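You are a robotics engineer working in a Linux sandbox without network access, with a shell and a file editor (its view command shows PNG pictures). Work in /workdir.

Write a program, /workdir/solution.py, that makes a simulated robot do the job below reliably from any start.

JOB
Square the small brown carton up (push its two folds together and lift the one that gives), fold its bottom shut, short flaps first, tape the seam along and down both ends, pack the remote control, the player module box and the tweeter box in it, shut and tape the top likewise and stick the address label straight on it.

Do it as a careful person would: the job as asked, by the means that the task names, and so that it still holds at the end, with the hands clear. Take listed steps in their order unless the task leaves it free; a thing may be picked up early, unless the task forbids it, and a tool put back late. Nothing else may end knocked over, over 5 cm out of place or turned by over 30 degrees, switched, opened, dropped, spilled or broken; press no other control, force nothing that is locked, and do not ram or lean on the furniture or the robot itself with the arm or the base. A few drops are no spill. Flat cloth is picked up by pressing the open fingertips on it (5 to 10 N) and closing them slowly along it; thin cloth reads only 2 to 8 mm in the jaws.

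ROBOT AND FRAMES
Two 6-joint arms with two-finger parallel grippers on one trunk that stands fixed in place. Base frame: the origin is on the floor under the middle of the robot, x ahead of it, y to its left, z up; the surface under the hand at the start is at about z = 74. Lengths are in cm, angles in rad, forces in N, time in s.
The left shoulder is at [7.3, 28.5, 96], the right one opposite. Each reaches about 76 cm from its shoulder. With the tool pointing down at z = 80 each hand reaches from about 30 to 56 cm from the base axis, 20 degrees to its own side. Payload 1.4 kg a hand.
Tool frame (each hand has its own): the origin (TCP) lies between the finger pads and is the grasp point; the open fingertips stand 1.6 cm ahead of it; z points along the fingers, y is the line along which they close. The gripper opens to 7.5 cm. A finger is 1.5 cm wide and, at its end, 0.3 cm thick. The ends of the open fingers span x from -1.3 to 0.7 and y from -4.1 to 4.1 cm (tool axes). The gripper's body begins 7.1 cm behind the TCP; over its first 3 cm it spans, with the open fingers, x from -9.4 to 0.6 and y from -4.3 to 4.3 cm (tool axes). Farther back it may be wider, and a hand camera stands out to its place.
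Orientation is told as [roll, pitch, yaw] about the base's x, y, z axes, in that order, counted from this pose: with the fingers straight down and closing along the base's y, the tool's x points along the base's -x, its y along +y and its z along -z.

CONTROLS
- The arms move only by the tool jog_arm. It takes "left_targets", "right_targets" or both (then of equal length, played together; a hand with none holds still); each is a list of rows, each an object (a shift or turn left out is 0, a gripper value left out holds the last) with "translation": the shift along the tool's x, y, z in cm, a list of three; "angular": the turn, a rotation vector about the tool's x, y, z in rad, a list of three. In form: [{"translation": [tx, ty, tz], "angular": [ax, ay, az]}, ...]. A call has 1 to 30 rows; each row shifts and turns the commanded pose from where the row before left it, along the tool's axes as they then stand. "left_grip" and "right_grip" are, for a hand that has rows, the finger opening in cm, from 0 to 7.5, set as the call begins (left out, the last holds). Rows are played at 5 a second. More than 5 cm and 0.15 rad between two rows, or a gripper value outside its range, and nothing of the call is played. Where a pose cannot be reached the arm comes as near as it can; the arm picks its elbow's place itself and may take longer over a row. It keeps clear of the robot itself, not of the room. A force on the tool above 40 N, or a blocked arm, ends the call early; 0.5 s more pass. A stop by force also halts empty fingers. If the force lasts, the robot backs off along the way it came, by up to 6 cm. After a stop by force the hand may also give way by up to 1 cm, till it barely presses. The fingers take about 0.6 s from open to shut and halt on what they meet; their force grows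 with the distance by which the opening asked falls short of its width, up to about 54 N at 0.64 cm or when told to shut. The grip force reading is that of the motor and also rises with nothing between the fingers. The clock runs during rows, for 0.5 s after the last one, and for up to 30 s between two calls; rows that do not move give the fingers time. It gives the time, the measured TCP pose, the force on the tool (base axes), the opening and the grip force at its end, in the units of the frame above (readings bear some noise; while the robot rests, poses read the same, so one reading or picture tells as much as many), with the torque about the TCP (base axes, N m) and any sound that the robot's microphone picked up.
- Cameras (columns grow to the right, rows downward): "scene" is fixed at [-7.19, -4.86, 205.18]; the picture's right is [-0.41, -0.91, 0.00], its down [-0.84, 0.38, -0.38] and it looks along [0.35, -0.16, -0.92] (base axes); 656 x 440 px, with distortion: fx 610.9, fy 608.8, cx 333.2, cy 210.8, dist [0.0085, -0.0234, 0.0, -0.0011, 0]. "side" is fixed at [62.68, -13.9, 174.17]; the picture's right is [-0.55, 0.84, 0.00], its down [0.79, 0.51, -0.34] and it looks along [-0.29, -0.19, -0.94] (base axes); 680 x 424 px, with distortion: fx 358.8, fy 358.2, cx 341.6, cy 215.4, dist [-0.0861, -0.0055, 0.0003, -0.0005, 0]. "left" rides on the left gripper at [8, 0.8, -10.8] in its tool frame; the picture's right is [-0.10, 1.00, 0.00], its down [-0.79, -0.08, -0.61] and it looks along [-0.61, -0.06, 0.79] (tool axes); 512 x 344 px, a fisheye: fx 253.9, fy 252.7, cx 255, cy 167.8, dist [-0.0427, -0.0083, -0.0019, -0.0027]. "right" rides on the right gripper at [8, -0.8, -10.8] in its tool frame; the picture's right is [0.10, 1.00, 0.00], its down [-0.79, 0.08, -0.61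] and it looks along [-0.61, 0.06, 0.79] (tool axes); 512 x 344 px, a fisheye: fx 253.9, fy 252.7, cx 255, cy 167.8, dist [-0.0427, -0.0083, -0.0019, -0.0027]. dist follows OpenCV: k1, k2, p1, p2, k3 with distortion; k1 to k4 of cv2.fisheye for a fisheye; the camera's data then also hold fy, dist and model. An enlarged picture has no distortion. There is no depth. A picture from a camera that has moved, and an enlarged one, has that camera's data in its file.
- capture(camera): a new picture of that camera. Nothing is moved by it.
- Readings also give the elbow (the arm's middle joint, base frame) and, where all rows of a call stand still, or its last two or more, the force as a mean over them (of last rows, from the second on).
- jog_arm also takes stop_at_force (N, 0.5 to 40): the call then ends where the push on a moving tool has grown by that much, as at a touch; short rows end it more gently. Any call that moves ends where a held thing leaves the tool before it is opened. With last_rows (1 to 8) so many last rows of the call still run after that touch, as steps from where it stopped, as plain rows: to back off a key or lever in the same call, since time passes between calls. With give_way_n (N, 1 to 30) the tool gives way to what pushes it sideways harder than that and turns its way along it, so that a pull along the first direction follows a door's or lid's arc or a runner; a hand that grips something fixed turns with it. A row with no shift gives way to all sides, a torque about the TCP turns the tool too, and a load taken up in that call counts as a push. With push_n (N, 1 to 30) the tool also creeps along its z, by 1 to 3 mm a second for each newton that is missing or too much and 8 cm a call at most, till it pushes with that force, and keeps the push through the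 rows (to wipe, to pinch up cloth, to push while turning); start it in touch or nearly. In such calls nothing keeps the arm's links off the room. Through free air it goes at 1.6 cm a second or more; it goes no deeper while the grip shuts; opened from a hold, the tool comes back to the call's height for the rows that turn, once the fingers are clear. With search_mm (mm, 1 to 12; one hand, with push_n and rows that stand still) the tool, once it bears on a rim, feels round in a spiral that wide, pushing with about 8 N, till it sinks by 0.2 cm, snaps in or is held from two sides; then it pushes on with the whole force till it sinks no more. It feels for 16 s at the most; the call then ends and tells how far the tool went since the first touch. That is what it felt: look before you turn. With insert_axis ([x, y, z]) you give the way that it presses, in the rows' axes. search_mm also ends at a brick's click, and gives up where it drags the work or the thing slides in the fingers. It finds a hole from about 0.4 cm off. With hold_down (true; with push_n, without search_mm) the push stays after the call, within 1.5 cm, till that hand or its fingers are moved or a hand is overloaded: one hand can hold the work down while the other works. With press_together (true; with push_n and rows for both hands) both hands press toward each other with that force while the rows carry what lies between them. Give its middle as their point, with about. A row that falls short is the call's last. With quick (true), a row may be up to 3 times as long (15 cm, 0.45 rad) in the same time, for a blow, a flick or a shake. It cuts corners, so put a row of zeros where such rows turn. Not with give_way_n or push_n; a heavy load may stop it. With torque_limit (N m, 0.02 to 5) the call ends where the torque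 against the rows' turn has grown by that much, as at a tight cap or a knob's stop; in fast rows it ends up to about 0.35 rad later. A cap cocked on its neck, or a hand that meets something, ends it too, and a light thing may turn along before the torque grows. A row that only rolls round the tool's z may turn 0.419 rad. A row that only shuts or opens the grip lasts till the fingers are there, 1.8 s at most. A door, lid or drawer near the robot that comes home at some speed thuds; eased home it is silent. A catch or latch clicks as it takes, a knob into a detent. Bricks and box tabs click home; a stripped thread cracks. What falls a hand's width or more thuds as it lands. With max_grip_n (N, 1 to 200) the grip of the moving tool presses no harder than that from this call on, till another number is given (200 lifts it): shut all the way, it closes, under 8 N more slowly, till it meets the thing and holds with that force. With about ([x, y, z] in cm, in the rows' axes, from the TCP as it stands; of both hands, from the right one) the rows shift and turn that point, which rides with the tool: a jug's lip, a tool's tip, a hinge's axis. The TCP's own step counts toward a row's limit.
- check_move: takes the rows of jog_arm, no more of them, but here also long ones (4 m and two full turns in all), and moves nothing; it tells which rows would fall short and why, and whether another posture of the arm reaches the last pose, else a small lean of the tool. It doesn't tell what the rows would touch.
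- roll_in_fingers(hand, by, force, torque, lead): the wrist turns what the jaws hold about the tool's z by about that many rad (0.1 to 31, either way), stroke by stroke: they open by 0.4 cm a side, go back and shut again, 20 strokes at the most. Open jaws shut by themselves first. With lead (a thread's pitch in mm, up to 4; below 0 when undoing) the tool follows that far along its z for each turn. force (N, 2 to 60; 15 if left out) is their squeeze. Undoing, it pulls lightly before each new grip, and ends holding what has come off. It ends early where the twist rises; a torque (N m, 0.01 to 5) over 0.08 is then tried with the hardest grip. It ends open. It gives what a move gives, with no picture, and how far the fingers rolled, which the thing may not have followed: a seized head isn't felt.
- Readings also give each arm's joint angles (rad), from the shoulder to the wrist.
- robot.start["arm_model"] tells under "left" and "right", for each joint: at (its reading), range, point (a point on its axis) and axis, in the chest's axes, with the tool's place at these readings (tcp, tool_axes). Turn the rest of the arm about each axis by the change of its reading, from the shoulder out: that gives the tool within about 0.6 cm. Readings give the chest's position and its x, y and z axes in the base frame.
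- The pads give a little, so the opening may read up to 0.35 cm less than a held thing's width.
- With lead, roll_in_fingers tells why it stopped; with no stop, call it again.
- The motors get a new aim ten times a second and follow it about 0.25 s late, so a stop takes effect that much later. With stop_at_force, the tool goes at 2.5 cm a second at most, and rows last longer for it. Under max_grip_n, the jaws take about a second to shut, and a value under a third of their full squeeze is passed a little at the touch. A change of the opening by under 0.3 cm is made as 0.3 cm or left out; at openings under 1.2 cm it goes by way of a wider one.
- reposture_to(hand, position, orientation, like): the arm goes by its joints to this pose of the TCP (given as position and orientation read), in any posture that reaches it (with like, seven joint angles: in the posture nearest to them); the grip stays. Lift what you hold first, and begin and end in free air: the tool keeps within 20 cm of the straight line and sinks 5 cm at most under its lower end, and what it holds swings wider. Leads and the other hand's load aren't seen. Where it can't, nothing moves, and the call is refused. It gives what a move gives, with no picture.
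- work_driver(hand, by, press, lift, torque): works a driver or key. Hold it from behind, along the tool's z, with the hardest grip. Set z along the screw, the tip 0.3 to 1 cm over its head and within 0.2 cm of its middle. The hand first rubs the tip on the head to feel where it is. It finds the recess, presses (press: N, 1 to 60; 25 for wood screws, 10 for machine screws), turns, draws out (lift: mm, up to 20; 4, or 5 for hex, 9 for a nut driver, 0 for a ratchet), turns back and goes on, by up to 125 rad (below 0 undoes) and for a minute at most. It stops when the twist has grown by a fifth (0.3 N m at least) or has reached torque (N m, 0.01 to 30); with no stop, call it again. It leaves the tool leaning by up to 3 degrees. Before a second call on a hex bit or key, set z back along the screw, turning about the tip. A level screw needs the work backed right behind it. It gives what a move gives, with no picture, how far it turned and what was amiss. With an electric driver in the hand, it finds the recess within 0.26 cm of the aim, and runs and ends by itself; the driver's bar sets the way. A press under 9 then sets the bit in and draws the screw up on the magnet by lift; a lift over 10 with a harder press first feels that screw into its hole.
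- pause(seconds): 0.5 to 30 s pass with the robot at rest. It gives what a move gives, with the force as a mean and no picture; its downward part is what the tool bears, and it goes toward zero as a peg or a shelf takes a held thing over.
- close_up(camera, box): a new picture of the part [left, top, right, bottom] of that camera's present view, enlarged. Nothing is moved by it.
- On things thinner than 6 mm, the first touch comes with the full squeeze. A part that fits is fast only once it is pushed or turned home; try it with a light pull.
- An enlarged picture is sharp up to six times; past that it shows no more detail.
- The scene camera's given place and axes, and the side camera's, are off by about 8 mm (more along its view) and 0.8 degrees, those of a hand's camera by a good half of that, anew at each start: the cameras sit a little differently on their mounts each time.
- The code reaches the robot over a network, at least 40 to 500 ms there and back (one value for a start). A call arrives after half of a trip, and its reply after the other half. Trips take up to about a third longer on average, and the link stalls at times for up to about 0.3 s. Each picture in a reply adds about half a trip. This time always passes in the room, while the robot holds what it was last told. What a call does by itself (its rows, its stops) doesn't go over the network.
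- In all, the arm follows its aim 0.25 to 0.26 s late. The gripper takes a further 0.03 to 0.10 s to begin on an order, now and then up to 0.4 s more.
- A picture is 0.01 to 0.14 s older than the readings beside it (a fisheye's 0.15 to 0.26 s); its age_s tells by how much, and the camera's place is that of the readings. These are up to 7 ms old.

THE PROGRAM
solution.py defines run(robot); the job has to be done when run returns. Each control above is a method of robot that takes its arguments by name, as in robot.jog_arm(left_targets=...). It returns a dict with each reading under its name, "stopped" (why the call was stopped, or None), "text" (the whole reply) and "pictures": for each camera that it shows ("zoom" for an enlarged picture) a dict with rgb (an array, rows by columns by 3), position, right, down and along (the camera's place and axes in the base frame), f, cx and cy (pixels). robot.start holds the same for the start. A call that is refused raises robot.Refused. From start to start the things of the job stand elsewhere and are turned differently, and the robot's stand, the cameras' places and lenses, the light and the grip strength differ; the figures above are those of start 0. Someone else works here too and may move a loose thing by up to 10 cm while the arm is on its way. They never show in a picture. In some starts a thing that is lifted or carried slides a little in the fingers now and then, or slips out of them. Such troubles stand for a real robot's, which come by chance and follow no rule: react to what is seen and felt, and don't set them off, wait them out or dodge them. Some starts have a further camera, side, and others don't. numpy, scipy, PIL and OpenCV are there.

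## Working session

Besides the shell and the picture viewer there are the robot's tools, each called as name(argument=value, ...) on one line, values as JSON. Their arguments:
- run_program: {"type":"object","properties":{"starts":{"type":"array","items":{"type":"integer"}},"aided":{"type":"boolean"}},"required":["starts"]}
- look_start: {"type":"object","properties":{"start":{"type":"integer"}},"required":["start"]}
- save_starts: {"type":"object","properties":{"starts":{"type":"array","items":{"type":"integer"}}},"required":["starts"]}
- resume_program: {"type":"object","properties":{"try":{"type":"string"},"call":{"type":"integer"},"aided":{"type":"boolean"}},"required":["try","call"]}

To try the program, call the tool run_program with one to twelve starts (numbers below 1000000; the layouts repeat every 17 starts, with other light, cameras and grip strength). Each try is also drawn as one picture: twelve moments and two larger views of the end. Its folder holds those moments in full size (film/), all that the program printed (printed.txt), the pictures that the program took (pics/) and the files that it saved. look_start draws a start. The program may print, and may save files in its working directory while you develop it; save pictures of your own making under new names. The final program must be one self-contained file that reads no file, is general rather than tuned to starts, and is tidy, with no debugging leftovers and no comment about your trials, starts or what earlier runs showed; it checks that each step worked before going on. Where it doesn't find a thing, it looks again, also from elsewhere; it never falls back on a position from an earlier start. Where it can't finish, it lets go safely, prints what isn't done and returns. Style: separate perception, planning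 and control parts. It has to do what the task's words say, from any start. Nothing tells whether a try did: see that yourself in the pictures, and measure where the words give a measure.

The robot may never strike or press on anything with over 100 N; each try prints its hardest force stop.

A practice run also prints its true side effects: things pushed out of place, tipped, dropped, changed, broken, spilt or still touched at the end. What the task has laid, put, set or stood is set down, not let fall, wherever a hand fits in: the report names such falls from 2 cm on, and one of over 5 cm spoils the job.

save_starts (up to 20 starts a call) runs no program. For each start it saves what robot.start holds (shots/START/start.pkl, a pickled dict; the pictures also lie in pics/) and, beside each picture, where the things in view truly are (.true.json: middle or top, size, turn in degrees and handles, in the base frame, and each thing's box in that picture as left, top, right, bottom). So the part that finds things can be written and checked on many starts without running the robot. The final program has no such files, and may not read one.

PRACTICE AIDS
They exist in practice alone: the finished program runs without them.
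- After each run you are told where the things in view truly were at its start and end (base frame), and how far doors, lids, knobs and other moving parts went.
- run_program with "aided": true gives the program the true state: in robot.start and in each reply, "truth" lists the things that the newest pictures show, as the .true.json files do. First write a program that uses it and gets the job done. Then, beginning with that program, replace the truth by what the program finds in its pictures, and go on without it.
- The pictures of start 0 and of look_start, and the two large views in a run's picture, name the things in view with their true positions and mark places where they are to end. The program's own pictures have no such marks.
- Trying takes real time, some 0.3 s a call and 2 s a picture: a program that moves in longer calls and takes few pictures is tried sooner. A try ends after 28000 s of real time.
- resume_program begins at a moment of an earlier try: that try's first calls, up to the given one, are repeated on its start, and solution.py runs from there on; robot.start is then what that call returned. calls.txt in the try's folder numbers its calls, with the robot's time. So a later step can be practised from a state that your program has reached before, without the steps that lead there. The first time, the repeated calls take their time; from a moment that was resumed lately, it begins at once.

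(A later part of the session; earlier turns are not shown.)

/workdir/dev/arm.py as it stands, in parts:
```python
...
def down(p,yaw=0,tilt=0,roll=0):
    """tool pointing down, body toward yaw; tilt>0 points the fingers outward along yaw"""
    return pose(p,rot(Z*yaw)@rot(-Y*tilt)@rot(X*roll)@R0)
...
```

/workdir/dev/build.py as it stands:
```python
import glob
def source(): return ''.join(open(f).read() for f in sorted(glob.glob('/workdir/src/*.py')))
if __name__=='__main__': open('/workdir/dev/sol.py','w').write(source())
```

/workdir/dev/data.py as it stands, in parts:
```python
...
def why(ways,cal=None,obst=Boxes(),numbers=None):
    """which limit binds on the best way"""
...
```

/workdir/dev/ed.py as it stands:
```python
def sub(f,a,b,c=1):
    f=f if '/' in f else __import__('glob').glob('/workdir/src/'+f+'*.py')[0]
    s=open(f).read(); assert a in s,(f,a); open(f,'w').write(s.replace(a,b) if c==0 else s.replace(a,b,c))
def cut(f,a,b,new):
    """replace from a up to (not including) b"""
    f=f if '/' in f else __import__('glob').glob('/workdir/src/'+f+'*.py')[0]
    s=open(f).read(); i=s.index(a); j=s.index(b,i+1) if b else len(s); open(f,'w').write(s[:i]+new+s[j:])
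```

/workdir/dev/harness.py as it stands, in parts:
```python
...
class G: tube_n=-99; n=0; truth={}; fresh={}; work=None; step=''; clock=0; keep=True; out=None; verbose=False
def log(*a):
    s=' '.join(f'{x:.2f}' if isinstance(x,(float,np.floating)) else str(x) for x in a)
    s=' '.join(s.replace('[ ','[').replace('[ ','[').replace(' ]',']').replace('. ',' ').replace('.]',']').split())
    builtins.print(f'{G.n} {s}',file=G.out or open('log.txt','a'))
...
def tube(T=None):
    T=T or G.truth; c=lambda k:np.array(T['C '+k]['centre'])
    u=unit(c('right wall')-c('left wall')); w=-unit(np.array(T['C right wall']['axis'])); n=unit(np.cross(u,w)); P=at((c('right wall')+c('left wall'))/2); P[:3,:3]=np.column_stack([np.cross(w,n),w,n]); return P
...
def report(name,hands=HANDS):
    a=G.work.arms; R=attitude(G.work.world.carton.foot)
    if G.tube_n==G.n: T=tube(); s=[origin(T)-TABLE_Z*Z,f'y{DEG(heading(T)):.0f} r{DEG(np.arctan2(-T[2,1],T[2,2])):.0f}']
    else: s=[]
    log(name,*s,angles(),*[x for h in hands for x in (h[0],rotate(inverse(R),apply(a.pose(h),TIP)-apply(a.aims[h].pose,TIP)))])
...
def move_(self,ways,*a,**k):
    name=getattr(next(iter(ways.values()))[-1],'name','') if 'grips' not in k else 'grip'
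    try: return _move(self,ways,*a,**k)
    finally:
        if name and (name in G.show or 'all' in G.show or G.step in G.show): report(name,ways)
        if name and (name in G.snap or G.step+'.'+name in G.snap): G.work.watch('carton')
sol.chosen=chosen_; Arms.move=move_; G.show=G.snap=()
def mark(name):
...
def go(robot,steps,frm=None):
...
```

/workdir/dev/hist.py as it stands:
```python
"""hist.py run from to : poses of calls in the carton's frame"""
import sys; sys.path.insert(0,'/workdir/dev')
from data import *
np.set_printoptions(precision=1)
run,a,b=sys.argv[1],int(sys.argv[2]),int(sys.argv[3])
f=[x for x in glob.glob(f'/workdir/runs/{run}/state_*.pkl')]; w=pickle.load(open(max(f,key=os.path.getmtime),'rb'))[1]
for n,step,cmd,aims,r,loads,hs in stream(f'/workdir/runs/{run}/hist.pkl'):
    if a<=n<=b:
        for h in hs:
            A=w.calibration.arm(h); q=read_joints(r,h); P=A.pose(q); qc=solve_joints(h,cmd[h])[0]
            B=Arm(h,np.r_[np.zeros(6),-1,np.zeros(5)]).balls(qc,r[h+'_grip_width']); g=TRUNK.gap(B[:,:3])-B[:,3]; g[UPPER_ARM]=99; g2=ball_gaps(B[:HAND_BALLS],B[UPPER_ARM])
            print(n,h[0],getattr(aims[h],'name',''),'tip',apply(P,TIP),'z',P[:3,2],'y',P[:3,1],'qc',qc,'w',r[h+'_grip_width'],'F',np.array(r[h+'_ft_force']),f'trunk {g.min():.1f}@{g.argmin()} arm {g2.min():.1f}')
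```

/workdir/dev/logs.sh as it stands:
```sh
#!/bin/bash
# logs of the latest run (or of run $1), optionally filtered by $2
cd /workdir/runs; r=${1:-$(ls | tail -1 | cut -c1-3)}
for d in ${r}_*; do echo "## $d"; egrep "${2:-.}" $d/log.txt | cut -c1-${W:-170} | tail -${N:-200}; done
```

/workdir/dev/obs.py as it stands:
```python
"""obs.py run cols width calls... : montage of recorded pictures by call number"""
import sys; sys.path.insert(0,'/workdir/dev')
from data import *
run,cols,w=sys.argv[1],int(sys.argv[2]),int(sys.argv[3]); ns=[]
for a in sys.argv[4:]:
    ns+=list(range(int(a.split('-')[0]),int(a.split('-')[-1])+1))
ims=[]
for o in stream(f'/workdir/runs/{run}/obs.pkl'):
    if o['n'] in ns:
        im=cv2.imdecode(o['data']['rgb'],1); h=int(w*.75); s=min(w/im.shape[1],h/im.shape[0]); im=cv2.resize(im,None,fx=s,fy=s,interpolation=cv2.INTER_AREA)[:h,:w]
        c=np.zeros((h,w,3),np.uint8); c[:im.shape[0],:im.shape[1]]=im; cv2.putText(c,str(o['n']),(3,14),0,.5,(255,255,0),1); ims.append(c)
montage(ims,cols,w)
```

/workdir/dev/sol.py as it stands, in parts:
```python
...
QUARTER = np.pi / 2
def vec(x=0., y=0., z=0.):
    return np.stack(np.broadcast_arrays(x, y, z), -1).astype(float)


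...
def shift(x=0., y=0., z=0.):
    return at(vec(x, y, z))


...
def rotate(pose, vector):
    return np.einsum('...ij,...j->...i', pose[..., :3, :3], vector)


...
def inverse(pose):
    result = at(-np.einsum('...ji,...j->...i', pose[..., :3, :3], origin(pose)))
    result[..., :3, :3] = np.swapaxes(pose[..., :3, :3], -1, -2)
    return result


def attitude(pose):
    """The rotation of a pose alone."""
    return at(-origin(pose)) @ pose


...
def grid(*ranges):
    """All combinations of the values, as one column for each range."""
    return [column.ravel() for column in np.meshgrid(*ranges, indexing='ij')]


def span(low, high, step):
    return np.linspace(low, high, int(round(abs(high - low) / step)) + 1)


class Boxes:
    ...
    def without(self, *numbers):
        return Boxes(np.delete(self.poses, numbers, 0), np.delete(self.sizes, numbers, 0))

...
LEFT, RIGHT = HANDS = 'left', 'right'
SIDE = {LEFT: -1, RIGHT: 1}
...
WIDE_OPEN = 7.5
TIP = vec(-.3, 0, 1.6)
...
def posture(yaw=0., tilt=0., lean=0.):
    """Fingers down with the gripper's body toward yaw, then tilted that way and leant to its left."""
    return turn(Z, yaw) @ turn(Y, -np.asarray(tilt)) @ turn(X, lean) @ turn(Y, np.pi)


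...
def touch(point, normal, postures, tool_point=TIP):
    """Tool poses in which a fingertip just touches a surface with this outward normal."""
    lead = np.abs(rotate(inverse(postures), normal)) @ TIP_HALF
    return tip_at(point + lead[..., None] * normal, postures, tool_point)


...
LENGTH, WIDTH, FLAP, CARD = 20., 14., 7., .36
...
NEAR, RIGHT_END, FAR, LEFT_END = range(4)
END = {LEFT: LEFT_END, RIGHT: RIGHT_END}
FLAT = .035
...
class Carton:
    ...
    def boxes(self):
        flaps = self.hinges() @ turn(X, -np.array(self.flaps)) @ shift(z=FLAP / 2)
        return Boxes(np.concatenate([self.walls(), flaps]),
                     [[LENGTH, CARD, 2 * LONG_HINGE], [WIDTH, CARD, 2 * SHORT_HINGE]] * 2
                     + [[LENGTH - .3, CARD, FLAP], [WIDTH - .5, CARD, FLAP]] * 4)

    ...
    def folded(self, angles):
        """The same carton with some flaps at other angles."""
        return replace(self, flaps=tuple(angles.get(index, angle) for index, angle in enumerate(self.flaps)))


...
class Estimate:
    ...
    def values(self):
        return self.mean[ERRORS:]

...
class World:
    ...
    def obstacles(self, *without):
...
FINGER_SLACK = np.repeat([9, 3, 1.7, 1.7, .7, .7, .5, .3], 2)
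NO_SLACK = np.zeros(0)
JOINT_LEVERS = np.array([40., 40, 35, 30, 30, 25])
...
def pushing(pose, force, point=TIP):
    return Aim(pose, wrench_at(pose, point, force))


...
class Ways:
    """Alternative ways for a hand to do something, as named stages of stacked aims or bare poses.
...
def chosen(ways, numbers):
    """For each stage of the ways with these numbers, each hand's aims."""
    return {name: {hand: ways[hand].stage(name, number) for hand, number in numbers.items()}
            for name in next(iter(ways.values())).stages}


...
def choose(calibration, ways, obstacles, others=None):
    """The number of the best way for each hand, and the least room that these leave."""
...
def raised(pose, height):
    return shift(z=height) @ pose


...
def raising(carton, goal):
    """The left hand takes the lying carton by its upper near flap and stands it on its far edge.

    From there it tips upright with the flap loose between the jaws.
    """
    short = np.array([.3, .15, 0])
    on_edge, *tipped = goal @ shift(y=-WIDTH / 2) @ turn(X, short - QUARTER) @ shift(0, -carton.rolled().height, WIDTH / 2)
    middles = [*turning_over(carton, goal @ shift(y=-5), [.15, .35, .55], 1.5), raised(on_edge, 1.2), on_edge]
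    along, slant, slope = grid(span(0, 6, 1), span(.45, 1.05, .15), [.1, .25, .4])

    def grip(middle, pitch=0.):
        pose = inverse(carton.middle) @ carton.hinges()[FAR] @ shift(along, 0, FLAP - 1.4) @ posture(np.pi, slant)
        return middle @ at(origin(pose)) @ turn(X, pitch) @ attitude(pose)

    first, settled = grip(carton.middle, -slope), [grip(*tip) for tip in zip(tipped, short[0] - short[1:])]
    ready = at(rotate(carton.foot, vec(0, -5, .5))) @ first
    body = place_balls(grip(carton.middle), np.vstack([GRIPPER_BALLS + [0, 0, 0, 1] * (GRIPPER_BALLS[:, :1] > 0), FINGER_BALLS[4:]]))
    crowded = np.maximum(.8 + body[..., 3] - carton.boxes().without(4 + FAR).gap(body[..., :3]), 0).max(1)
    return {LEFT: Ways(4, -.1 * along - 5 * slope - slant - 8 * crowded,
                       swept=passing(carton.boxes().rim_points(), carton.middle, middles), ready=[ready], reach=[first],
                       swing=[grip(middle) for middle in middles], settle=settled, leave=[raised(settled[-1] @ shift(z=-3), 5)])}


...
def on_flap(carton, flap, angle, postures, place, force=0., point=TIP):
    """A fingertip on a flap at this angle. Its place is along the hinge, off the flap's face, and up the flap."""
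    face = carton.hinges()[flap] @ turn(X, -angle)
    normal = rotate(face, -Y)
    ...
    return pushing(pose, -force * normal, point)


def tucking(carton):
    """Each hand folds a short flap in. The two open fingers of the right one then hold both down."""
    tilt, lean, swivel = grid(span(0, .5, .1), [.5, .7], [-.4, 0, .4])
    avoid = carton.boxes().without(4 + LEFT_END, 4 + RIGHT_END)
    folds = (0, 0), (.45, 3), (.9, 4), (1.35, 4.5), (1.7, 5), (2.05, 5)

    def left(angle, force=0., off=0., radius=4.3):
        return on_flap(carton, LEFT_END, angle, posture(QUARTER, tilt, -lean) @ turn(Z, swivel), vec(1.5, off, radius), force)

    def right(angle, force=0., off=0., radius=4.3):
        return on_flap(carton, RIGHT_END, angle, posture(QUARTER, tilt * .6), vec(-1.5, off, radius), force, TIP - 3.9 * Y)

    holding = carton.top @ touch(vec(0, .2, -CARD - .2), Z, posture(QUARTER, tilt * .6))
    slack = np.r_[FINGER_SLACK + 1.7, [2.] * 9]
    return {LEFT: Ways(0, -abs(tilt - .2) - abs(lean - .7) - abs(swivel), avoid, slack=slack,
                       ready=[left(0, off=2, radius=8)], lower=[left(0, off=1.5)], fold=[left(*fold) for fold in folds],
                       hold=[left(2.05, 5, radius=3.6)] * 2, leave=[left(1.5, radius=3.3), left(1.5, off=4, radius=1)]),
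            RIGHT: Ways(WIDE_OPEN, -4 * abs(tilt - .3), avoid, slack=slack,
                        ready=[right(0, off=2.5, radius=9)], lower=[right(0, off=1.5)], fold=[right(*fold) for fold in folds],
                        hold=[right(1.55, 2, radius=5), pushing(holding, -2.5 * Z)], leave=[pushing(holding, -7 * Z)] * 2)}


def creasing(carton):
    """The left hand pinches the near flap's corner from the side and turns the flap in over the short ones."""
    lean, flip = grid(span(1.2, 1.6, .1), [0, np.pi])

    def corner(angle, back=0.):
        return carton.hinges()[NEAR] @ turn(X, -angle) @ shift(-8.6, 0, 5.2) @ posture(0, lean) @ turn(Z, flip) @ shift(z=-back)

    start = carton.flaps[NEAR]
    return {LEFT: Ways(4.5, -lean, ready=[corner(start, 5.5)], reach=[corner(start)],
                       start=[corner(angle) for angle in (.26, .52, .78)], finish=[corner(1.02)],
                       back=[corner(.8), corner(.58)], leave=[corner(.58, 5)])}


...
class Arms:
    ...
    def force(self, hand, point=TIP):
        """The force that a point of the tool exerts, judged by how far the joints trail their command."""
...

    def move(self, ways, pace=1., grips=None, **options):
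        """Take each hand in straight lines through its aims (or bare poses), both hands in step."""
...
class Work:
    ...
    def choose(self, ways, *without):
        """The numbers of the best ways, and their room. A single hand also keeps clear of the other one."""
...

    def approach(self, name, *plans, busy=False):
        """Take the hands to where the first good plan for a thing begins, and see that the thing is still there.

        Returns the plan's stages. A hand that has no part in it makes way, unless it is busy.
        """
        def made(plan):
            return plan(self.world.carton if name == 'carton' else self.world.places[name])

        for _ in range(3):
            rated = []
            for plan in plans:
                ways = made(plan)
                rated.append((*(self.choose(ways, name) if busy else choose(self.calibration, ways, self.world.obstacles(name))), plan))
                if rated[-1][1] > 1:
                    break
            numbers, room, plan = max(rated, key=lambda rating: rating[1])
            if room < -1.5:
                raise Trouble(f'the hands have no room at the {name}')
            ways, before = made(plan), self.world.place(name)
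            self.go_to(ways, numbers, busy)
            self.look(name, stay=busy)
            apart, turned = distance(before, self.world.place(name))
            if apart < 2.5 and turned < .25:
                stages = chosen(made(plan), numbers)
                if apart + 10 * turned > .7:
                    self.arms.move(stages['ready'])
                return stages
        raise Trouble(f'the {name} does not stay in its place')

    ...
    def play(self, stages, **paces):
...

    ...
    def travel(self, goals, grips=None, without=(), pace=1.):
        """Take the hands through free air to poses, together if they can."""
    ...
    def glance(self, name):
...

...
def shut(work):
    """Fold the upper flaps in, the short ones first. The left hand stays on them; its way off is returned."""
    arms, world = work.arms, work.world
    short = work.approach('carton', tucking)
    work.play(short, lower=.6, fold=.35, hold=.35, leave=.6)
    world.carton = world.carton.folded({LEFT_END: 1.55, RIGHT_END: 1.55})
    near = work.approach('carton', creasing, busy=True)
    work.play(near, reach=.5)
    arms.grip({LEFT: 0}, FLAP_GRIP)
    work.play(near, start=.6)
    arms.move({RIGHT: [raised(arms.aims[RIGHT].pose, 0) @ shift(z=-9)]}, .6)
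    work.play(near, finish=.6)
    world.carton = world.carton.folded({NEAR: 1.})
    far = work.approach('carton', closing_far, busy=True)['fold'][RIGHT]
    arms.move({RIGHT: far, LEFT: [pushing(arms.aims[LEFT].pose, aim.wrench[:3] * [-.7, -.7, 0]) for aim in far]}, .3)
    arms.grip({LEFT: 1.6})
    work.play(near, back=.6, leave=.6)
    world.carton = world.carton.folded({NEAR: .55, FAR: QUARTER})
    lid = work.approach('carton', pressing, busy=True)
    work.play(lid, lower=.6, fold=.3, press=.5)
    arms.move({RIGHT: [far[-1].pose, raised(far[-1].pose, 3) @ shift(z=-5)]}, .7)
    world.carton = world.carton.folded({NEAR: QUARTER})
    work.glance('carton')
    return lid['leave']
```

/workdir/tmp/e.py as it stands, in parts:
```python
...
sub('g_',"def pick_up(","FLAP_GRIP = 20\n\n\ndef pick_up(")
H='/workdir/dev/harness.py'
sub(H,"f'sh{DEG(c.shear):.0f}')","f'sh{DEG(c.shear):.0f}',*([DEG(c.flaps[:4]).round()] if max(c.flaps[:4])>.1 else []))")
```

```bash
cd /workdir && W=220 dev/logs.sh
```

```text
## 051_start13
117 == stand t=145 cpu=0
123 fit leriscsi 0.66 [0.2 0 0.8] sh87
124 reach [40.5 -11.7 7.4] y-93 r0 Rw87 l [-0 0.1 0.2]
125 grip [40.6 -12 7.5] y-93 r1 Kb-16 Rw84 l [0.6 0.4 1.9]
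126 swing [36.8 -17.1 13.6] y-95 r69 Rw80 l [0.2 0.3 0.7]
127 grip [37.1 -17.2 13.6] y-95 r70 Rw80 l [0.1 0.2 0.5]
128 settle [40.7 -17.6 12.4] y-95 r86 Rw80 l [0 0.3 0.4]
129 leave [42 -17.6 11.9] y-95 r90 Rw80 l [0.2 -0.1 -0.2]
133 fit leriscsi 0.63 [0.1 -0.1 0.6] sh81
133 fit leriscsi 0.20 [3.9 3.1 0.7] sh92
133 == shut t=173 cpu=1
138 fit leriscsi 0.63 [0.2 -0.2 0.5] sh80
139 lower [42 -17.6 11.9] y-95 r90 Rw80 l [0.1 0 0] r [-0 0 0.1]
140 fold [40.3 -16.4 12] y-54 r92 Kb-9 Rb6 Rt-4 Rw46 l [-3 -0.8 -4] r [0.5 1.5 1.9]
145 hold [40.6 -14.9 12.2] y-53 r94 Kb-8 Kt3 Rb6 Rw46 l [-3 -0.8 -3.6] r [0.8 0.3 0.4]
146 leave [40.9 -15.2 12.1] y-49 r93 Kb-13 Kt5 Rb6 Rw42 l [-0.4 -0.3 -0.3] r [0.6 0.8 0.4]
151 fit leriscsi 0.18 [-1.9 -0.5 -45.4] sh78 [1 89 -1 89]
151 fit leriscsi 0.25 [-3.8 -1.7 -33.2] sh78 [1 89 -1 89]
152 reach [41 -15.4 12.1] y-47 r93 Kb-13 Kt4 Fb-3 Lb6 Rb6 Rw42 l [-0.6 -0.2 0.1]
153 grip [41 -15.4 12.1] y-46 r93 Kb-13 Kt4 Fb-3 Lb6 Rb6 Rw42 l [-0.5 0.2 0.1]
154 start [41 -15.4 12.1] y-46 r93 Kb-13 Kt4 Fb-3 Lb7 Rb6 Rw42 l [-0.6 -0.8 0.5]
156 finish [43 -19.1 13.2] y-39 r106 Kb-4 Rb6 Rw62 l [0.1 -0.1 0]
161 TEXT stopped in row 13 (right hand): the held thing left the tool; the commanded pose is now the measured one
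161 FAIL Trouble a move was stopped (stopped in row 13 (right hand): the held thing left the tool; the commanded pose is now the measured one) shut:2183 approach:1891 go_to:1910 travel:1951 follow:1785 _play:1852
161 == fail t=212 cpu=3
```

```bash
cd /workdir && python3 dev/obs.py 051_start13 4 330 135-138 141-144; python3 dev/hist.py 051_start13 139 140
```

```text
139 l lower tip [42.2 -5.3 94.6] z [ 0.1 -0.7 -0.8] y [ 0.2  0.8 -0.6] qc [-0.6  0.5  1.5  0.6  0.6 -0.6] w 0.0 F [-1.   0.3  2.4] trunk 16.3@37 arm 19.7
139 r lower tip [ 39.7 -25.6  94.6] z [ 0.2 -0.  -1. ] y [ 0.1  1.  -0. ] qc [0.1 0.3 1.6 1.1 0.  0.2] w 7.49 F [-4.4 -2.5 -2.3] trunk 17.1@30 arm 12.5
140 l fold tip [39.9 -7.6 84.2] z [ 0.1 -0.5 -0.8] y [ 0.1  0.8 -0.5] qc [-0.7  0.7  1.5  0.4  0.4 -0.7] w 0.0 F [0.  0.  0.1] trunk 14.6@30 arm 19.2
140 r fold tip [ 42.5 -20.5  90.4] z [ 0.2 -0.  -1. ] y [ 0.1  1.  -0. ] qc [0.3 0.4 1.7 1.  0.1 0.4] w 7.49 F [ 1.9 -0.1 13.4] trunk 16.9@37 arm 14.7
```

View /workdir/tmp/a.png

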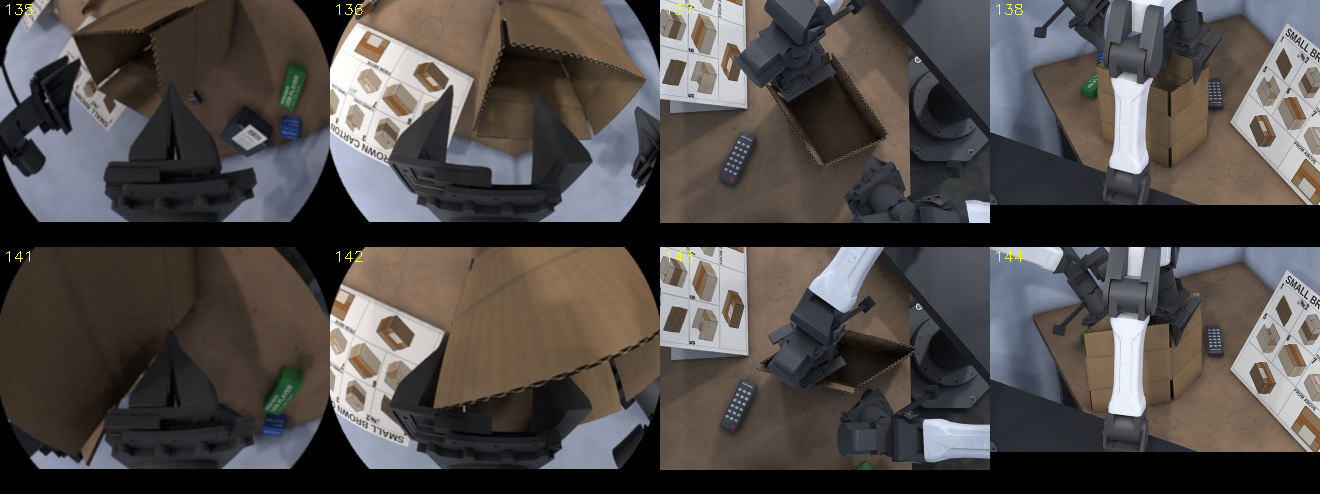

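```bash
cd /workdir && python3 - <<'E'
import sys; sys.path.insert(0,'dev')
from ed import *
cut('d2','def tucking(','def creasing(','''def tucking(carton):
    """Each hand folds a short flap in, the left one with spread fingertips that keep the tube square.

    The two open fingers of the right one then hold both flaps down.
    """
    carton = replace(carton, shear=QUARTER)
    slope, tilt = span(.7, 1.1, .1), span(0, .3, .06)
    avoid = carton.boxes().without(4 + LEFT_END, 4 + RIGHT_END)
    folds = (0, 1), (.15, 4), (.45, 5), (.9, 5), (1.35, 5), (1.7, 5), (2., 5)

    def left(angle, force=0., off=0., radius=4.3):
        return on_flap(carton, LEFT_END, angle, posture(0, slope), vec(.8, off, radius), force)

    def right(angle, force=0., off=0., radius=4.3):
        return on_flap(carton, RIGHT_END, angle, posture(QUARTER, tilt), vec(-1.5, off, radius), force, TIP - 3.9 * Y)

    holding = carton.top @ touch(vec(0, .2, -CARD - .2), Z, posture(QUARTER, tilt))
    slack = np.r_[FINGER_SLACK + 1.7, [2.] * 9]
    return {LEFT: Ways(4.5, -3 * abs(slope - .9), avoid, slack=slack,
                       ready=[left(0, off=2.5, radius=8)], lower=[left(0, off=1.8)], fold=[left(*fold) for fold in folds],
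                       hold=[left(2., 5, radius=3.6)] * 2, leave=[left(1.5, radius=3.3), left(1.5, off=4, radius=1)]),
            RIGHT: Ways(WIDE_OPEN, -6 * abs(tilt - .18), avoid, slack=slack,
                        ready=[right(0, off=2.5, radius=9)], lower=[right(0, off=1.8)], fold=[right(*fold) for fold in folds],
                        hold=[right(1.55, 2, radius=5), pushing(holding, -2.5 * Z)], leave=[pushing(holding, -7 * Z)] * 2)}


''')
sub('d2',"[.1, .25, .4])","[.1, .2, .3])")
sub('g_job',"world.carton = world.carton.folded({LEFT_END: 1.55, RIGHT_END: 1.55})","world.carton = replace(world.carton, shear=QUARTER).folded({LEFT_END: 1.55, RIGHT_END: 1.55})")
sub('dev/harness.py',"    try: return _move(self,ways,*a,**k)\n","""    n=max(map(len,ways.values()))
    if n>1 and G.step+'.'+name in G.split:
        for i in range(n-1): _move(self,{h:w[min(i,len(w)-1):][:1] for h,w in ways.items()},*a,**k); report(' .',ways)
        ways={h:w[-1:] for h,w in ways.items()}
    try: return _move(self,ways,*a,**k)
""")
sub('dev/harness.py',"G.show=G.snap=()","G.show=G.snap=G.split=()")
E
python3 dev/build.py; cat > tmp/t.py <<'E'
import sys; sys.path.insert(0,'/workdir/dev')
from data import *
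n,w,t=pickle.load(open(f'/workdir/runs/051_start13/state_shut.pkl','rb'))
why(tucking(w.world.carton),w.calibration,w.world.obstacles('carton'))
E
python3 tmp/t.py | cut -c1-130 | sed -n '1p;4p;10p;13p;17p;23p;26p'
cat > solution.py <<'E'
import sys; sys.path.insert(0,'/workdir/dev')
from harness import *
G.show=('stand','shut'); G.snap=('shut.fold','finish'); G.verbose=True; G.split=('shut.fold',)
def run(robot): go(robot,[('shut',shut)],frm=('051_start13','shut'))
E
```

```text
room 2.6 {'left': np.int64(4), 'right': np.int64(3)}
l fold   [42. -5. 95.] z [-0.1 -0.9 -0.5] q [-0.5  0.4  1.7  0.2  1.   0.7] reach 6.9 gap 7.0@7
l fold   [ 42. -10.  90.] z [-0.1 -0.9 -0.5] q [-0.6  0.6  1.7 -0.   0.9  0.6] reach 7.7 gap 3.5@4
l leave  [42. -9. 92.] z [-0.1 -0.9 -0.5] q [-0.6  0.5  1.7  0.   0.9  0.6] reach 7.5 gap 4.1@13
r fold   [ 40. -24.  96.] z [ 0.2 -0.  -1. ] q [0.2 0.3 1.6 1.1 0.  0.3] reach 4.7 gap 6.7@8
r fold   [ 40. -20.  90.] z [ 0.2 -0.  -1. ] q [0.3 0.4 1.7 0.9 0.1 0.4] reach 7.0 gap 3.1@14
r leave  [ 42. -18.  92.] z [ 0.2 -0.  -1. ] q [0.3 0.4 1.5 1.  0.1 0.4] reach 5.9 gap 2.7@15
```

resume_program(try="051_start13", call=133, aided=true)

```text
start 13: the program ran to its end; ended at 213 s after 34 calls; force stops 0; side effects: none; picture: runs/052_start13/film.png
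truly, at the start (base frame, cm): remote control middle [49.3, -3.3, 74.9], turned 35.0 degrees; small brown carton inside top [38.9, -20.3, 81.3], turned -116.0 degrees; player module box middle [54.9, 6.9, 75.4], turned 176.0 degrees; tweeter box middle [67.2, 10.1, 75.8], turned -76.0 degrees; address label middle [70.3, -0.8, 81.5], turned -118.0 degrees; small brown carton back bottom flap middle [29.1, -31.1, 75.1], turned to 0.0 degrees (shut 90.0, open 0.0); small brown carton back wall middle [36.6, -34.7, 75.1], turned to 178.0 degrees (shut 90.0, open 0.0); small brown carton front bottom flap middle [35.2, -18.5, 74.2], turned to 0.0 degrees (shut 90.0, open 0.0); small brown carton left bottom flap middle [36.8, -15.9, 74.8], turned to 0.0 degrees (shut 90.0, open 0.0); small brown carton left wall middle [44.0, -19.4, 74.8], turned to 2.0 degrees (shut 90.0, open 0.0); small brown carton back top flap middle [44.2, -38.4, 75.1], turned to 0.0 degrees (shut 90.0, open 0.0); small brown carton front top flap middle [50.3, -25.8, 74.2], turned to 0.0 degrees (shut 90.0, open 0.0); small brown carton left top flap middle [51.2, -22.9, 74.8], turned to 0.0 degrees (shut 90.0, open 0.0); red tape gun middle [17.7, -51.4, 76.9], turned -17.0 degrees; carton leaflet middle [52.1, -55.2, 87.3], turned -125.0 degrees
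truly, at the end (base frame, cm): small brown carton middle [36.2, -26.5, 85.9], turned -1.0 degrees; remote control middle [65.4, -24.1, 74.9], turned -63.0 degrees; small brown carton inside top [36.4, -19.3, 90.1], turned -1.0 degrees; player module box middle [54.9, 6.9, 75.4], turned 176.0 degrees; tweeter box middle [67.2, 10.1, 75.8], turned -76.0 degrees; address label middle [70.3, -0.8, 81.5], turned -118.0 degrees; small brown carton back bottom flap middle [44.3, -14.3, 94.3], turned to -7.5 degrees (shut 90.0, open 0.0); small brown carton back wall middle [44.3, -14.7, 85.9], turned to 124.1 degrees (shut 90.0, open 0.0); small brown carton left bottom flap middle [30.1, -20.2, 93.9], turned to -1.0 degrees (shut 90.0, open 0.0); small brown carton right bottom flap middle [50.3, -20.9, 93.9], turned to 1.2 degrees (shut 90.0, open 0.0); small brown carton left wall middle [30.1, -20.3, 85.9], turned to 55.9 degrees (shut 90.0, open 0.0); small brown carton back top flap middle [44.3, -14.8, 77.5], turned to 1.3 degrees (shut 90.0, open 0.0); small brown carton right wall middle [50.4, -21.0, 85.9], turned to 55.9 degrees (shut 90.0, open 0.0); small brown carton front bottom flap middle [36.2, -26.6, 94.3], turned to -0.9 degrees (shut 90.0, open 0.0); small brown carton left top flap middle [30.1, -20.3, 77.9], turned to 0.1 degrees (shut 90.0, open 0.0); small brown carton right top flap middle [50.4, -21.0, 77.9], turned to -0.9 degrees (shut 90.0, open 0.0)
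truly, parts that move: small brown carton back bottom flap turns from 90 (shut) to 0 (open) degrees: 0 at the start, -24.5 to 0 on the way, -7.5 at the end; small brown carton back wall turns from 90 (shut) to 0 (open) degrees: 178 at the start, 92.9 to 178 on the way, 124.1 at the end; small brown carton front bottom flap turns from 90 (shut) to 0 (open) degrees: 0 at the start, -3.3 to 0.2 on the way, -0.9 at the end; small brown carton left bottom flap turns from 90 (shut) to 0 (open) degrees: 0 at the start, -1.2 to 7.1 on the way, -1 at the end; small brown carton left wall turns from 90 (shut) to 0 (open) degrees: 2 at the start, 2 to 87.1 on the way, 55.9 at the end; small brown carton back top flap turns from 90 (shut) to 0 (open) degrees: 0 at the start, 0 to 3.8 on the way, 1.3 at the end; small brown carton front top flap turns from 90 (shut) to 0 (open) degrees: 0 at the start, 0 to 1.2 on the way, 0 at the end; small brown carton left top flap turns from 90 (shut) to 0 (open) degrees: 0 at the start, 0 to 0.3 on the way, 0.1 at the end
```

```bash
cd /workdir && W=220 dev/logs.sh
```

```text
## 052_start13
133 == shut t=174 cpu=0
138 fit leriscsi 0.59 [0.3 -0.2 0.1] sh80
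139 lower [42 -17.6 11.9] y-95 r90 Rw80 l [0.2 -0.2 -0.2] r [-0 0 0.1]
140 [40.7 -17.6 11.9] y-87 r90 Rw80 l [0.3 -0.1 0] r [-0.5 0.2 0]
141 [37.6 -16.9 11.9] y-68 r90 Lb5 Rb5 Rw61 l [0.7 -0.5 0.1] r [-1.3 0.3 0.1]
142 [36.5 -16 11.9] y-58 r90 Kb-3 Lb3 Rb4 Rw48 l [0.7 -1.2 -0] r [-1.7 0.4 -0.1]
143 [37 -15.6 11.9] y-55 r90 Kb-7 Lb5 Rb3 Rw44 l [0.1 -1.2 -0.4] r [-1.1 0.4 -0]
144 [37.3 -15.5 11.9] y-54 r90 Kb-14 Lb6 Rw43 l [-0.3 -1 0.2] r [-0.4 0.2 0.4]
145 [37.4 -15.5 11.9] y-53 r90 Kb-20 Fb-3 Lb7 Rw44 l [-0.5 -0.8 1.1] r [-0.1 0.3 0.7]
146 fold [37.5 -15.3 11.9] y-53 r90 Kb-24 Kt3 Fb-3 Lb7 Rw44 l [-0.4 -0.7 2] r [-0.2 1 1.2]
151 hold [38.8 -14.7 12] y-43 r90 Kb-24 Kt4 Fb-3 Lb6 Rw39 l [-0.1 -0.8 1.8] r [-0.1 -0.5 0.2]
152 leave [38.9 -12.1 12.8] y-40 r86 Kb-22 Rw52 l [-0.8 -1.3 -2.2] r [-0.4 -0 -0.2]
157 fit leriscsi 0.13 [4.9 -8.1 -78] sh89 [1 89 -2 89]
157 fit leriscsi 0.05 [19.7 23.8 -83.7] sh90 [1 89 -1 89]
158 reach [36.2 -14.9 12.4] y-14 r84 Kb-13 Rb-3 Rw43 l [-0.3 -0.2 -0.3]
159 grip [36.1 -15.3 12.3] y-11 r84 Kb-9 Rb-3 Rw42 l [0.1 -0.6 -0.5]
160 start [36 -15 12.3] y-11 r84 Kb-8 Rb-3 Rw44 l [-0.1 0 0.1]
162 finish [37.4 -18.4 13.7] y-7 r103 Kb-8 Rw49 l [0.2 0 0.1]
167 TEXT stopped in row 4 (right hand): the held thing left the tool; the commanded pose is now the measured one
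167 FAIL Trouble a move was stopped (stopped in row 4 (right hand): the held thing left the tool; the commanded pose is now the measured one) shut:2187 approach:1895 go_to:1914 travel:1955 follow:1789 _play:1856
167 == fail t=213 cpu=2
```

```bash
cd /workdir && ls runs/026*/ runs/029*/ | head -30 | tr '\n' ' '; tail -22 runs/026*/solution.py | cut -c1-220; tail -14 runs/026*/log.txt | cut -c1-200
```

```text
runs/026_start12/: calls.txt film.png hist.pkl log.txt printed.txt solution.py state_88.pkl state_98.pkl  runs/029_start12/: calls.txt film.png hist.pkl log.txt printed.txt solution.py state_112.pkl state_124.pkl state_135.pkl     def show(t):
        b.snap('side'); c,yw,a=tube_state(b); C=tube_frame(b)
        print(b.n,t,c.round(1),round(np.degrees(yw)),'roll',round(a),b.angles(),*[app(inv(C),app(b.true(h),TIP)).round(1) for h in H],*[(felt(b,h)@rot(Z*yaw)).round(1) for h in H])
    t0=1.05
    b.move(seq([pinch(c+12*Z,yaw,3,0,0,.7),pinch(c,yaw,2.5,0,0,t0)]),grip={h:0 for h in H})
    b.move(seq([pinch(c,yaw,0,0,0,t0),pinch(c,yaw,0,6,0,t0)]),step=1); show('pinch')
    yaw=np.radians(-90); v=hdir(yaw+np.pi/2); u=hdir(yaw)
    c=vec(35,-3,74+15.5); a=70; t1=t0-np.radians(a)
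    b.move(seq([pinch(b.aim['left'][:3,3]*0+tube_state(b)[0]+4*Z,tube_state(b)[1],0,6,.45,t0),pinch(c,yaw,0,6,.45,t1)]),step=2,turn=.08); show('turned')
    a=tube_state(b)[2]
    r=lambda a:rot(-u*np.radians(a))@(-11.8*v+7.3*Z); piv=c-r(a); piv[2]=74
    b.move(seq([pinch(piv+r(x),yaw,0,6,-1,t1) for x in np.linspace(a,90,4)]),step=1); show('rolled')
    c=tube_state(b)[0]
    b.move(seq([pinch(c,yaw,0,0,0,t1),pinch(c,yaw,3,0,0,t1),pinch(c+16*Z,yaw,4,0,0,.3)]),step=2); show('free'); b.mark()
    c,yaw,_=tube_state(b); F=pose([*c[:2],74+11.9+4.5],rot(Z*yaw)); u=F[:3,0]
    def short(th,r=4.5,out=0,lean=.5,f=0):
        t=np.radians(th); return {h:push(place(F,[s*(10.2-r*np.sin(t)+(.2+out)*np.cos(t)),0,r*np.cos(t)+(.2+out)*np.sin(t)],ori(90,.2,s*lean)),f*(-s*np.cos(t)*u-np.sin(t)*Z)) for h,s in(('left',-1),('right',1))}
    b.move(seq([short(0,out=2)]+[short(a,f=1.5) for a in (0,20,40,60)]),step=1.5); show(60)
    b.move(seq([short(a,f=1.5) for a in (75,90)]),step=1.5); show(90)
    b.move(seq([short(a,f=1.5) for a in (105,120)]),step=1.5); show(120)
    b.move(seq([short(a,f=2) for a in (135,140)]),step=1.5); show(140)
    b.move(seq([short(a) for a in (120,100,80,60,30)]+[short(10,r=12)]),step=1.5); show('free'); b.mark()
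82 pinch [40.2  1.2 81.4] -106 roll 0 Kt=-1 Fb=1 Lt=1 Lw=91 Rw=91 [-9.6 -0.2 -0. ] [ 9.8 -0.1  0.4] [ 3.5 -1.8  1.6] [-4.5 -0.3  0.4]
84 turned [34.5 -2.7 88.6] -92 roll 60 Kt=-1 Fb=1 Lt=1 Lw=91 Rw=91 [-9.8 -0.6  0.6] [10.3 -0.4  1.1] [ 5.1 -0.   0.8] [-4.8  0.2  1.1]
86 rolled [40.8 -2.7 85.9] -91 roll 90 Kt=3 Fb=1 Lt=1 Lw=92 Rw=92 [-9.6 -0.1  0.6] [10.2 -0.1  1. ] [ 4.9  0.3 -1.1] [-5.2  0.6 -1.2]
88 free [40.7 -2.7 85.9] -91 roll 90 Fb=1 Lt=1 Lw=92 Rw=92 [-14.4 -15.8  -0.1] [ 14.3 -15.6   0.5] [-0.2 -0.3  0.7] [ 0.8 -0.5  1.6]
MARK  call 88 t 161.4
90 60 [40.8 -2.4 85.9] -91 roll 90 Fb=1 Lb=24 Lt=1 Lw=91 Rb=27 Rw=91 [-8.5 -7.2  0.1] [ 8.8 -7.2  0.3] [ 7.2  0.7 -6.1] [-7.5  0.8 -6.2]
92 90 [41.  -2.4 85.9] -91 roll 90 Fb=1 Ft=-2 Lb=73 Lt=1 Lw=91 Rb=76 Rw=91 [-6.8 -5.5  0.1] [ 7.3 -5.5  0.2] [ 4.8  0.5 -6.4] [-5.5  0.6 -7. ]
94 120 [41.  -2.5 85.9] -91 roll 90 Fb=1 Ft=-2 Lb=105 Lt=1 Lw=92 Rb=107 Rw=92 [-6.1 -3.8  0.4] [ 6.4 -3.7  0.5] [ 1.5  0.2 -5.9] [-1.6  0.2 -6. ]
96 140 [41.4 -2.5 85.9] -91 roll 90 Fb=1 Ft=-2 Lb=112 Lt=1 Lw=92 Rb=112 Rw=92 [-6.2 -3.2  0.6] [ 6.7 -3.3  0.8] [-0.5 -0.2 -6.4] [-0.1 -0.1 -7.4]
98 free [40.4 -2.5 85.9] -91 roll 90 Kb=-2 Fb=1 Ft=2 Lb=62 Lt=1 Lw=91 Rb=62 Rw=91 [ -8.  -16.3   0.1] [  8.6 -16.3   0.4] [-0.5  0.1  0.5] [-0.3 -0.1 -0. ]
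MARK  call 98 t 176.1
```

```bash
cd /workdir && cat > solution.py <<'E'
import sys; sys.path.insert(0,'/workdir/dev')
from harness import *
G.show=()
def rep(w,t):
    report(t); R=inverse(attitude(w.world.carton.foot)); log('   F',*[rotate(R,w.arms.force(h)) for h in HANDS])
def exp(w):
    a=w.arms
    for name,lp,op in (('closed',posture(QUARTER,.2,-.5),0),('side',posture(0,1.),0)):
        w.glance('carton'); c=replace(w.world.carton,shear=QUARTER)
        def both(f=0,off=0,r=4.3): return {LEFT:[on_flap(c,LEFT_END,0,lp,vec(0,off,r),f)],RIGHT:[on_flap(c,RIGHT_END,0,posture(QUARTER,.2,.5),vec(0,off,r),f)]}
        w.travel({h:x[0].pose for h,x in both(0,2.5).items()},{LEFT:op,RIGHT:0})
        for f in (0,1.5,3,3,4.5):
            a.move(both(f),.3); rep(w,f'{name} {f}')
        a.move(both(0,2.5),.3); rep(w,'off')
def run(robot): go(robot,[('exp',exp)],frm=('051_start13','shut'))
E
```

```text
(no output)
```

resume_program(try="051_start13", call=133, aided=true)

```text
start 13: the program ran to its end; ended at 198 s after 22 calls; force stops 0; side effects: none; picture: runs/053_start13/film.png
truly, at the start (base frame, cm): remote control middle [49.3, -3.3, 74.9], turned 35.0 degrees; small brown carton inside top [38.9, -20.3, 81.3], turned -116.0 degrees; player module box middle [54.9, 6.9, 75.4], turned 176.0 degrees; tweeter box middle [67.2, 10.1, 75.8], turned -76.0 degrees; address label middle [70.3, -0.8, 81.5], turned -118.0 degrees; small brown carton back bottom flap middle [29.1, -31.1, 75.1], turned to 0.0 degrees (shut 90.0, open 0.0); small brown carton back wall middle [36.6, -34.7, 75.1], turned to 178.0 degrees (shut 90.0, open 0.0); small brown carton front bottom flap middle [35.2, -18.5, 74.2], turned to 0.0 degrees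 (shut 90.0, open 0.0); small brown carton left bottom flap middle [36.8, -15.9, 74.8], turned to 0.0 degrees (shut 90.0, open 0.0); small brown carton left wall middle [44.0, -19.4, 74.8], turned to 2.0 degrees (shut 90.0, open 0.0); small brown carton back top flap middle [44.2, -38.4, 75.1], turned to 0.0 degrees (shut 90.0, open 0.0); small brown carton front top flap middle [50.3, -25.8, 74.2], turned to 0.0 degrees (shut 90.0, open 0.0); small brown carton left top flap middle [51.2, -22.9, 74.8], turned to 0.0 degrees (shut 90.0, open 0.0); red tape gun middle [17.7, -51.4, 76.9], turned -17.0 degrees; carton leaflet middle [52.1, -55.2, 87.3], turned -125.0 degrees
truly, at the end (base frame, cm): small brown carton middle [31.4, -16.3, 85.9], turned -76.0 degrees; remote control middle [65.4, -24.1, 74.9], turned -63.0 degrees; small brown carton inside top [38.4, -14.6, 90.1], turned -76.0 degrees; player module box middle [54.9, 6.9, 75.4], turned 176.0 degrees; tweeter box middle [67.2, 10.1, 75.8], turned -76.0 degrees; address label middle [70.3, -0.8, 81.5], turned -118.0 degrees; small brown carton right bottom flap middle [40.9, -27.0, 93.9], turned to 1.4 degrees (shut 90.0, open 0.0); small brown carton left bottom flap middle [36.2, -7.4, 93.9], turned to 1.4 degrees (shut 90.0, open 0.0); small brown carton right wall middle [40.9, -27.1, 85.9], turned to 68.0 degrees (shut 90.0, open 0.0); small brown carton left wall middle [36.2, -7.3, 85.9], turned to 68.0 degrees (shut 90.0, open 0.0); small brown carton back bottom flap middle [45.7, -18.1, 94.3], turned to -1.2 degrees (shut 90.0, open 0.0); small brown carton front bottom flap middle [31.4, -16.3, 94.3], turned to 0.2 degrees (shut 90.0, open 0.0); small brown carton back wall middle [45.7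, -18.1, 85.9], turned to 112.0 degrees (shut 90.0, open 0.0); small brown carton right top flap middle [40.9, -27.1, 77.9], turned to -0.0 degrees (shut 90.0, open 0.0); small brown carton left top flap middle [36.2, -7.3, 77.9], turned to 0.3 degrees (shut 90.0, open 0.0); small brown carton back top flap middle [45.6, -18.1, 77.5], turned to 0.3 degrees (shut 90.0, open 0.0)
truly, parts that move: small brown carton back bottom flap turns from 90 (shut) to 0 (open) degrees: 0 at the start, -1.2 to 0 on the way, -1.2 at the end; small brown carton back wall turns from 90 (shut) to 0 (open) degrees: 178 at the start, 96.3 to 178 on the way, 112 at the end; small brown carton front bottom flap turns from 90 (shut) to 0 (open) degrees: 0 at the start, 0 to 0.2 on the way, 0.2 at the end; small brown carton left bottom flap turns from 90 (shut) to 0 (open) degrees: 0 at the start, 0 to 8.3 on the way, 1.4 at the end; small brown carton left wall turns from 90 (shut) to 0 (open) degrees: 2 at the start, 2 to 83.7 on the way, 68 at the end; small brown carton back top flap turns from 90 (shut) to 0 (open) degrees: 0 at the start, 0 to 0.3 on the way, 0.3 at the end; small brown carton front top flap turns from 90 (shut) to 0 (open) degrees: 0 at the start, 0 to 1.2 on the way, 1.2 at the end; small brown carton left top flap turns from 90 (shut) to 0 (open) degrees: 0 at the start, 0 to 0.3 on the way, 0.3 at the end
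```

```bash
cd /workdir && W=220 dev/logs.sh
```

```text
## 053_start13
133 == exp t=174 cpu=0
139 closed 0 [42 -17.8 11.9] y-95 r90 Rw80 l [-0 0.1 -0] r [0.1 0.1 -0]
139 F [-0 -0.2 0] [-0.1 -0.1 0.1]
140 closed 1.5 [42 -17.8 11.9] y-95 r90 Rb3 Rw80 l [0.2 0 -0] r [-0.1 -0 0]
140 F [1 -0.2 0.3] [-1.4 0 0]
141 closed 3 [41.9 -17.8 11.9] y-95 r90 Lb5 Rb6 Rw80 l [0.3 0 -0] r [-0.3 -0.2 0]
141 F [2 -0.2 0.5] [-2.4 0.3 0.1]
142 closed 3 [41.9 -17.8 11.9] y-95 r90 Lb5 Rb6 Rw80 l [0.3 0 -0] r [-0.2 -0.2 0]
142 F [2.1 -0.2 0.4] [-2.5 0.3 0.1]
143 closed 4.5 [41.9 -17.8 11.9] y-94 r90 Lb8 Rb9 Rw84 l [0.5 -0.1 0] r [-0.5 -0.2 0.1]
143 F [3.1 -0.2 0.6] [-3.5 0.2 -0]
144 off [41.8 -17.8 11.9] y-94 r90 Rw84 l [-0.3 0.1 -0.3] r [0.1 -0.1 0.1]
144 F [0.3 -0.3 0.5] [-0.6 0.3 -0.8]
150 side 0 [41.8 -17.8 11.9] y-94 r90 Rw84 l [0.1 -0.1 0.2] r [0 0.1 -0.2]
150 F [0.2 0.3 -0.4] [0.2 -0.2 0.7]
151 side 1.5 [41.7 -17.8 11.9] y-93 r90 Rw84 l [0.2 -0.1 0.4] r [-0.3 -0 -0.1]
151 F [1.2 0.1 -0.5] [-0.4 -0.1 1]
152 side 3 [40.7 -17.6 11.9] y-89 r90 Lb6 Rb5 Rw82 l [0.5 -0.2 0.5] r [-0.6 -0.3 0]
152 F [1.8 0.1 -0.3] [-1.4 0.1 0.7]
153 side 3 [40.7 -17.6 11.9] y-89 r90 Lb6 Rb5 Rw82 l [0.5 -0.2 0.5] r [-0.6 -0.3 0]
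153 F [1.7 0.1 -0.3] [-1.4 0.1 0.7]
154 side 4.5 [38.5 -17.1 11.9] y-77 r90 Lb6 Rb5 Rw68 l [0.9 -0.3 0.8] r [-1.3 -0.4 0.2]
154 F [2.2 0.1 -0.4] [-1.2 0.1 1]
155 off [38.5 -17.2 11.9] y-77 r90 Rw68 l [-0.1 0.1 -0] r [0 0 -0]
155 F [0.2 -0.1 0] [0 -0.1 0]
155 == end t=198 cpu=1
```

```bash
cd /workdir
python3 - <<'E'
import sys; sys.path.insert(0,'dev')
from ed import *
cut('d2','def tucking(','def creasing(','''def tucking(carton):
    """Each hand folds a short flap in. Pushing against each other, the flat fingertips also square the tube."""
    carton = replace(carton, shear=QUARTER)
    tilt, lean = grid(span(0, .5, .1), [.5, .65])
    ways = {}
    for hand, side in SIDE.items():
        def aim(angle, force=0., off=0., radius=4.5):
            return on_flap(carton, END[hand], angle, posture(QUARTER, tilt, side * lean), vec(-side, off, radius), force)

        ways[hand] = Ways(0, -abs(tilt - .2) - abs(lean - .5 - .15 * (side < 0)), carton.boxes().without(4 + LEFT_END, 4 + RIGHT_END),
                          slack=CLOSE_SLACK, ready=[aim(0, off=2.5, radius=7)], lower=[aim(0, off=1.2)],
                          fold=[aim(0, 1), *(aim(angle, 6.5) for angle in (.2, .55, .95, 1.35, 1.7, 1.95))],
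                          leave=[aim(1.5), aim(1.05), aim(1.05, off=3)] if side > 0 else [aim(1.5), aim(1.5, off=4, radius=1.5)])
    return ways


def holding(carton):
    """The right hand pushes its short flap flat again with one finger, and so gets the other one onto the left flap."""
    tilt = span(0, .3, .06)
    postures = posture(QUARTER, tilt)
    middle = carton.top @ touch(vec(0, .2, -CARD), Z, postures)

    def aim(angle, force=0., off=0.):
        return on_flap(carton, RIGHT_END, angle, postures, vec(-.5, off, 4.8), force, TIP - 3.9 * Y)

    return {RIGHT: Ways(WIDE_OPEN, -6 * abs(tilt - .18), carton.boxes().without(4 + LEFT_END, 4 + RIGHT_END), slack=CLOSE_SLACK,
                        ready=[aim(1.05, off=2.5)], fold=[aim(1.05), aim(1.5, 2), pushing(middle, -2.5 * Z), pushing(middle, -7 * Z)],
                        leave=[middle, middle @ shift(z=-9)])}


''')
sub('d1',"NO_SLACK =","CLOSE_SLACK = np.r_[FINGER_SLACK + 1.7, [2.] * 9]\nNO_SLACK =")
cut('g_job',"    short = work.approach('carton', tucking)","    near = work.approach","""    short = work.approach('carton', tucking)
    work.play(short, lower=.6, fold=.3)
    arms.move({RIGHT: short['leave'][RIGHT]}, .6)
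    world.carton = replace(world.carton, shear=QUARTER).folded({LEFT_END: 1.9, RIGHT_END: 1.08})
    work.glance('carton')
    holder = work.plan(holding(world.carton))
    arms.move(holder['ready'], grips={RIGHT: WIDE_OPEN})
    work.play(holder, fold=.35)
    arms.move({LEFT: short['leave'][LEFT]}, .6)
    world.carton = world.carton.folded({LEFT_END: 1.55, RIGHT_END: 1.55})
""")
sub('g_job',"    arms.move({RIGHT: [raised(arms.aims[RIGHT].pose, 0) @ shift(z=-9)]}, .6)\n","    work.play(holder, leave=.6)\n")
sub('f_work',"    def approach(self","""    def plan(self, ways):
        \"\"\"The stages of the best ways to work on the carton.\"\"\"
        return chosen(ways, self.choose(ways, 'carton')[0])

    def approach(self""")
E
python3 dev/build.py
cat > solution.py <<'E'
import sys; sys.path.insert(0,'/workdir/dev')
from harness import *
G.show=('stand','shut'); G.snap=('finish',); G.verbose=True; G.split=('shut.fold',)
def run(robot): go(robot,[('shut',shut)],frm=('051_start13','shut'))
E
```

```text
(no output)
```

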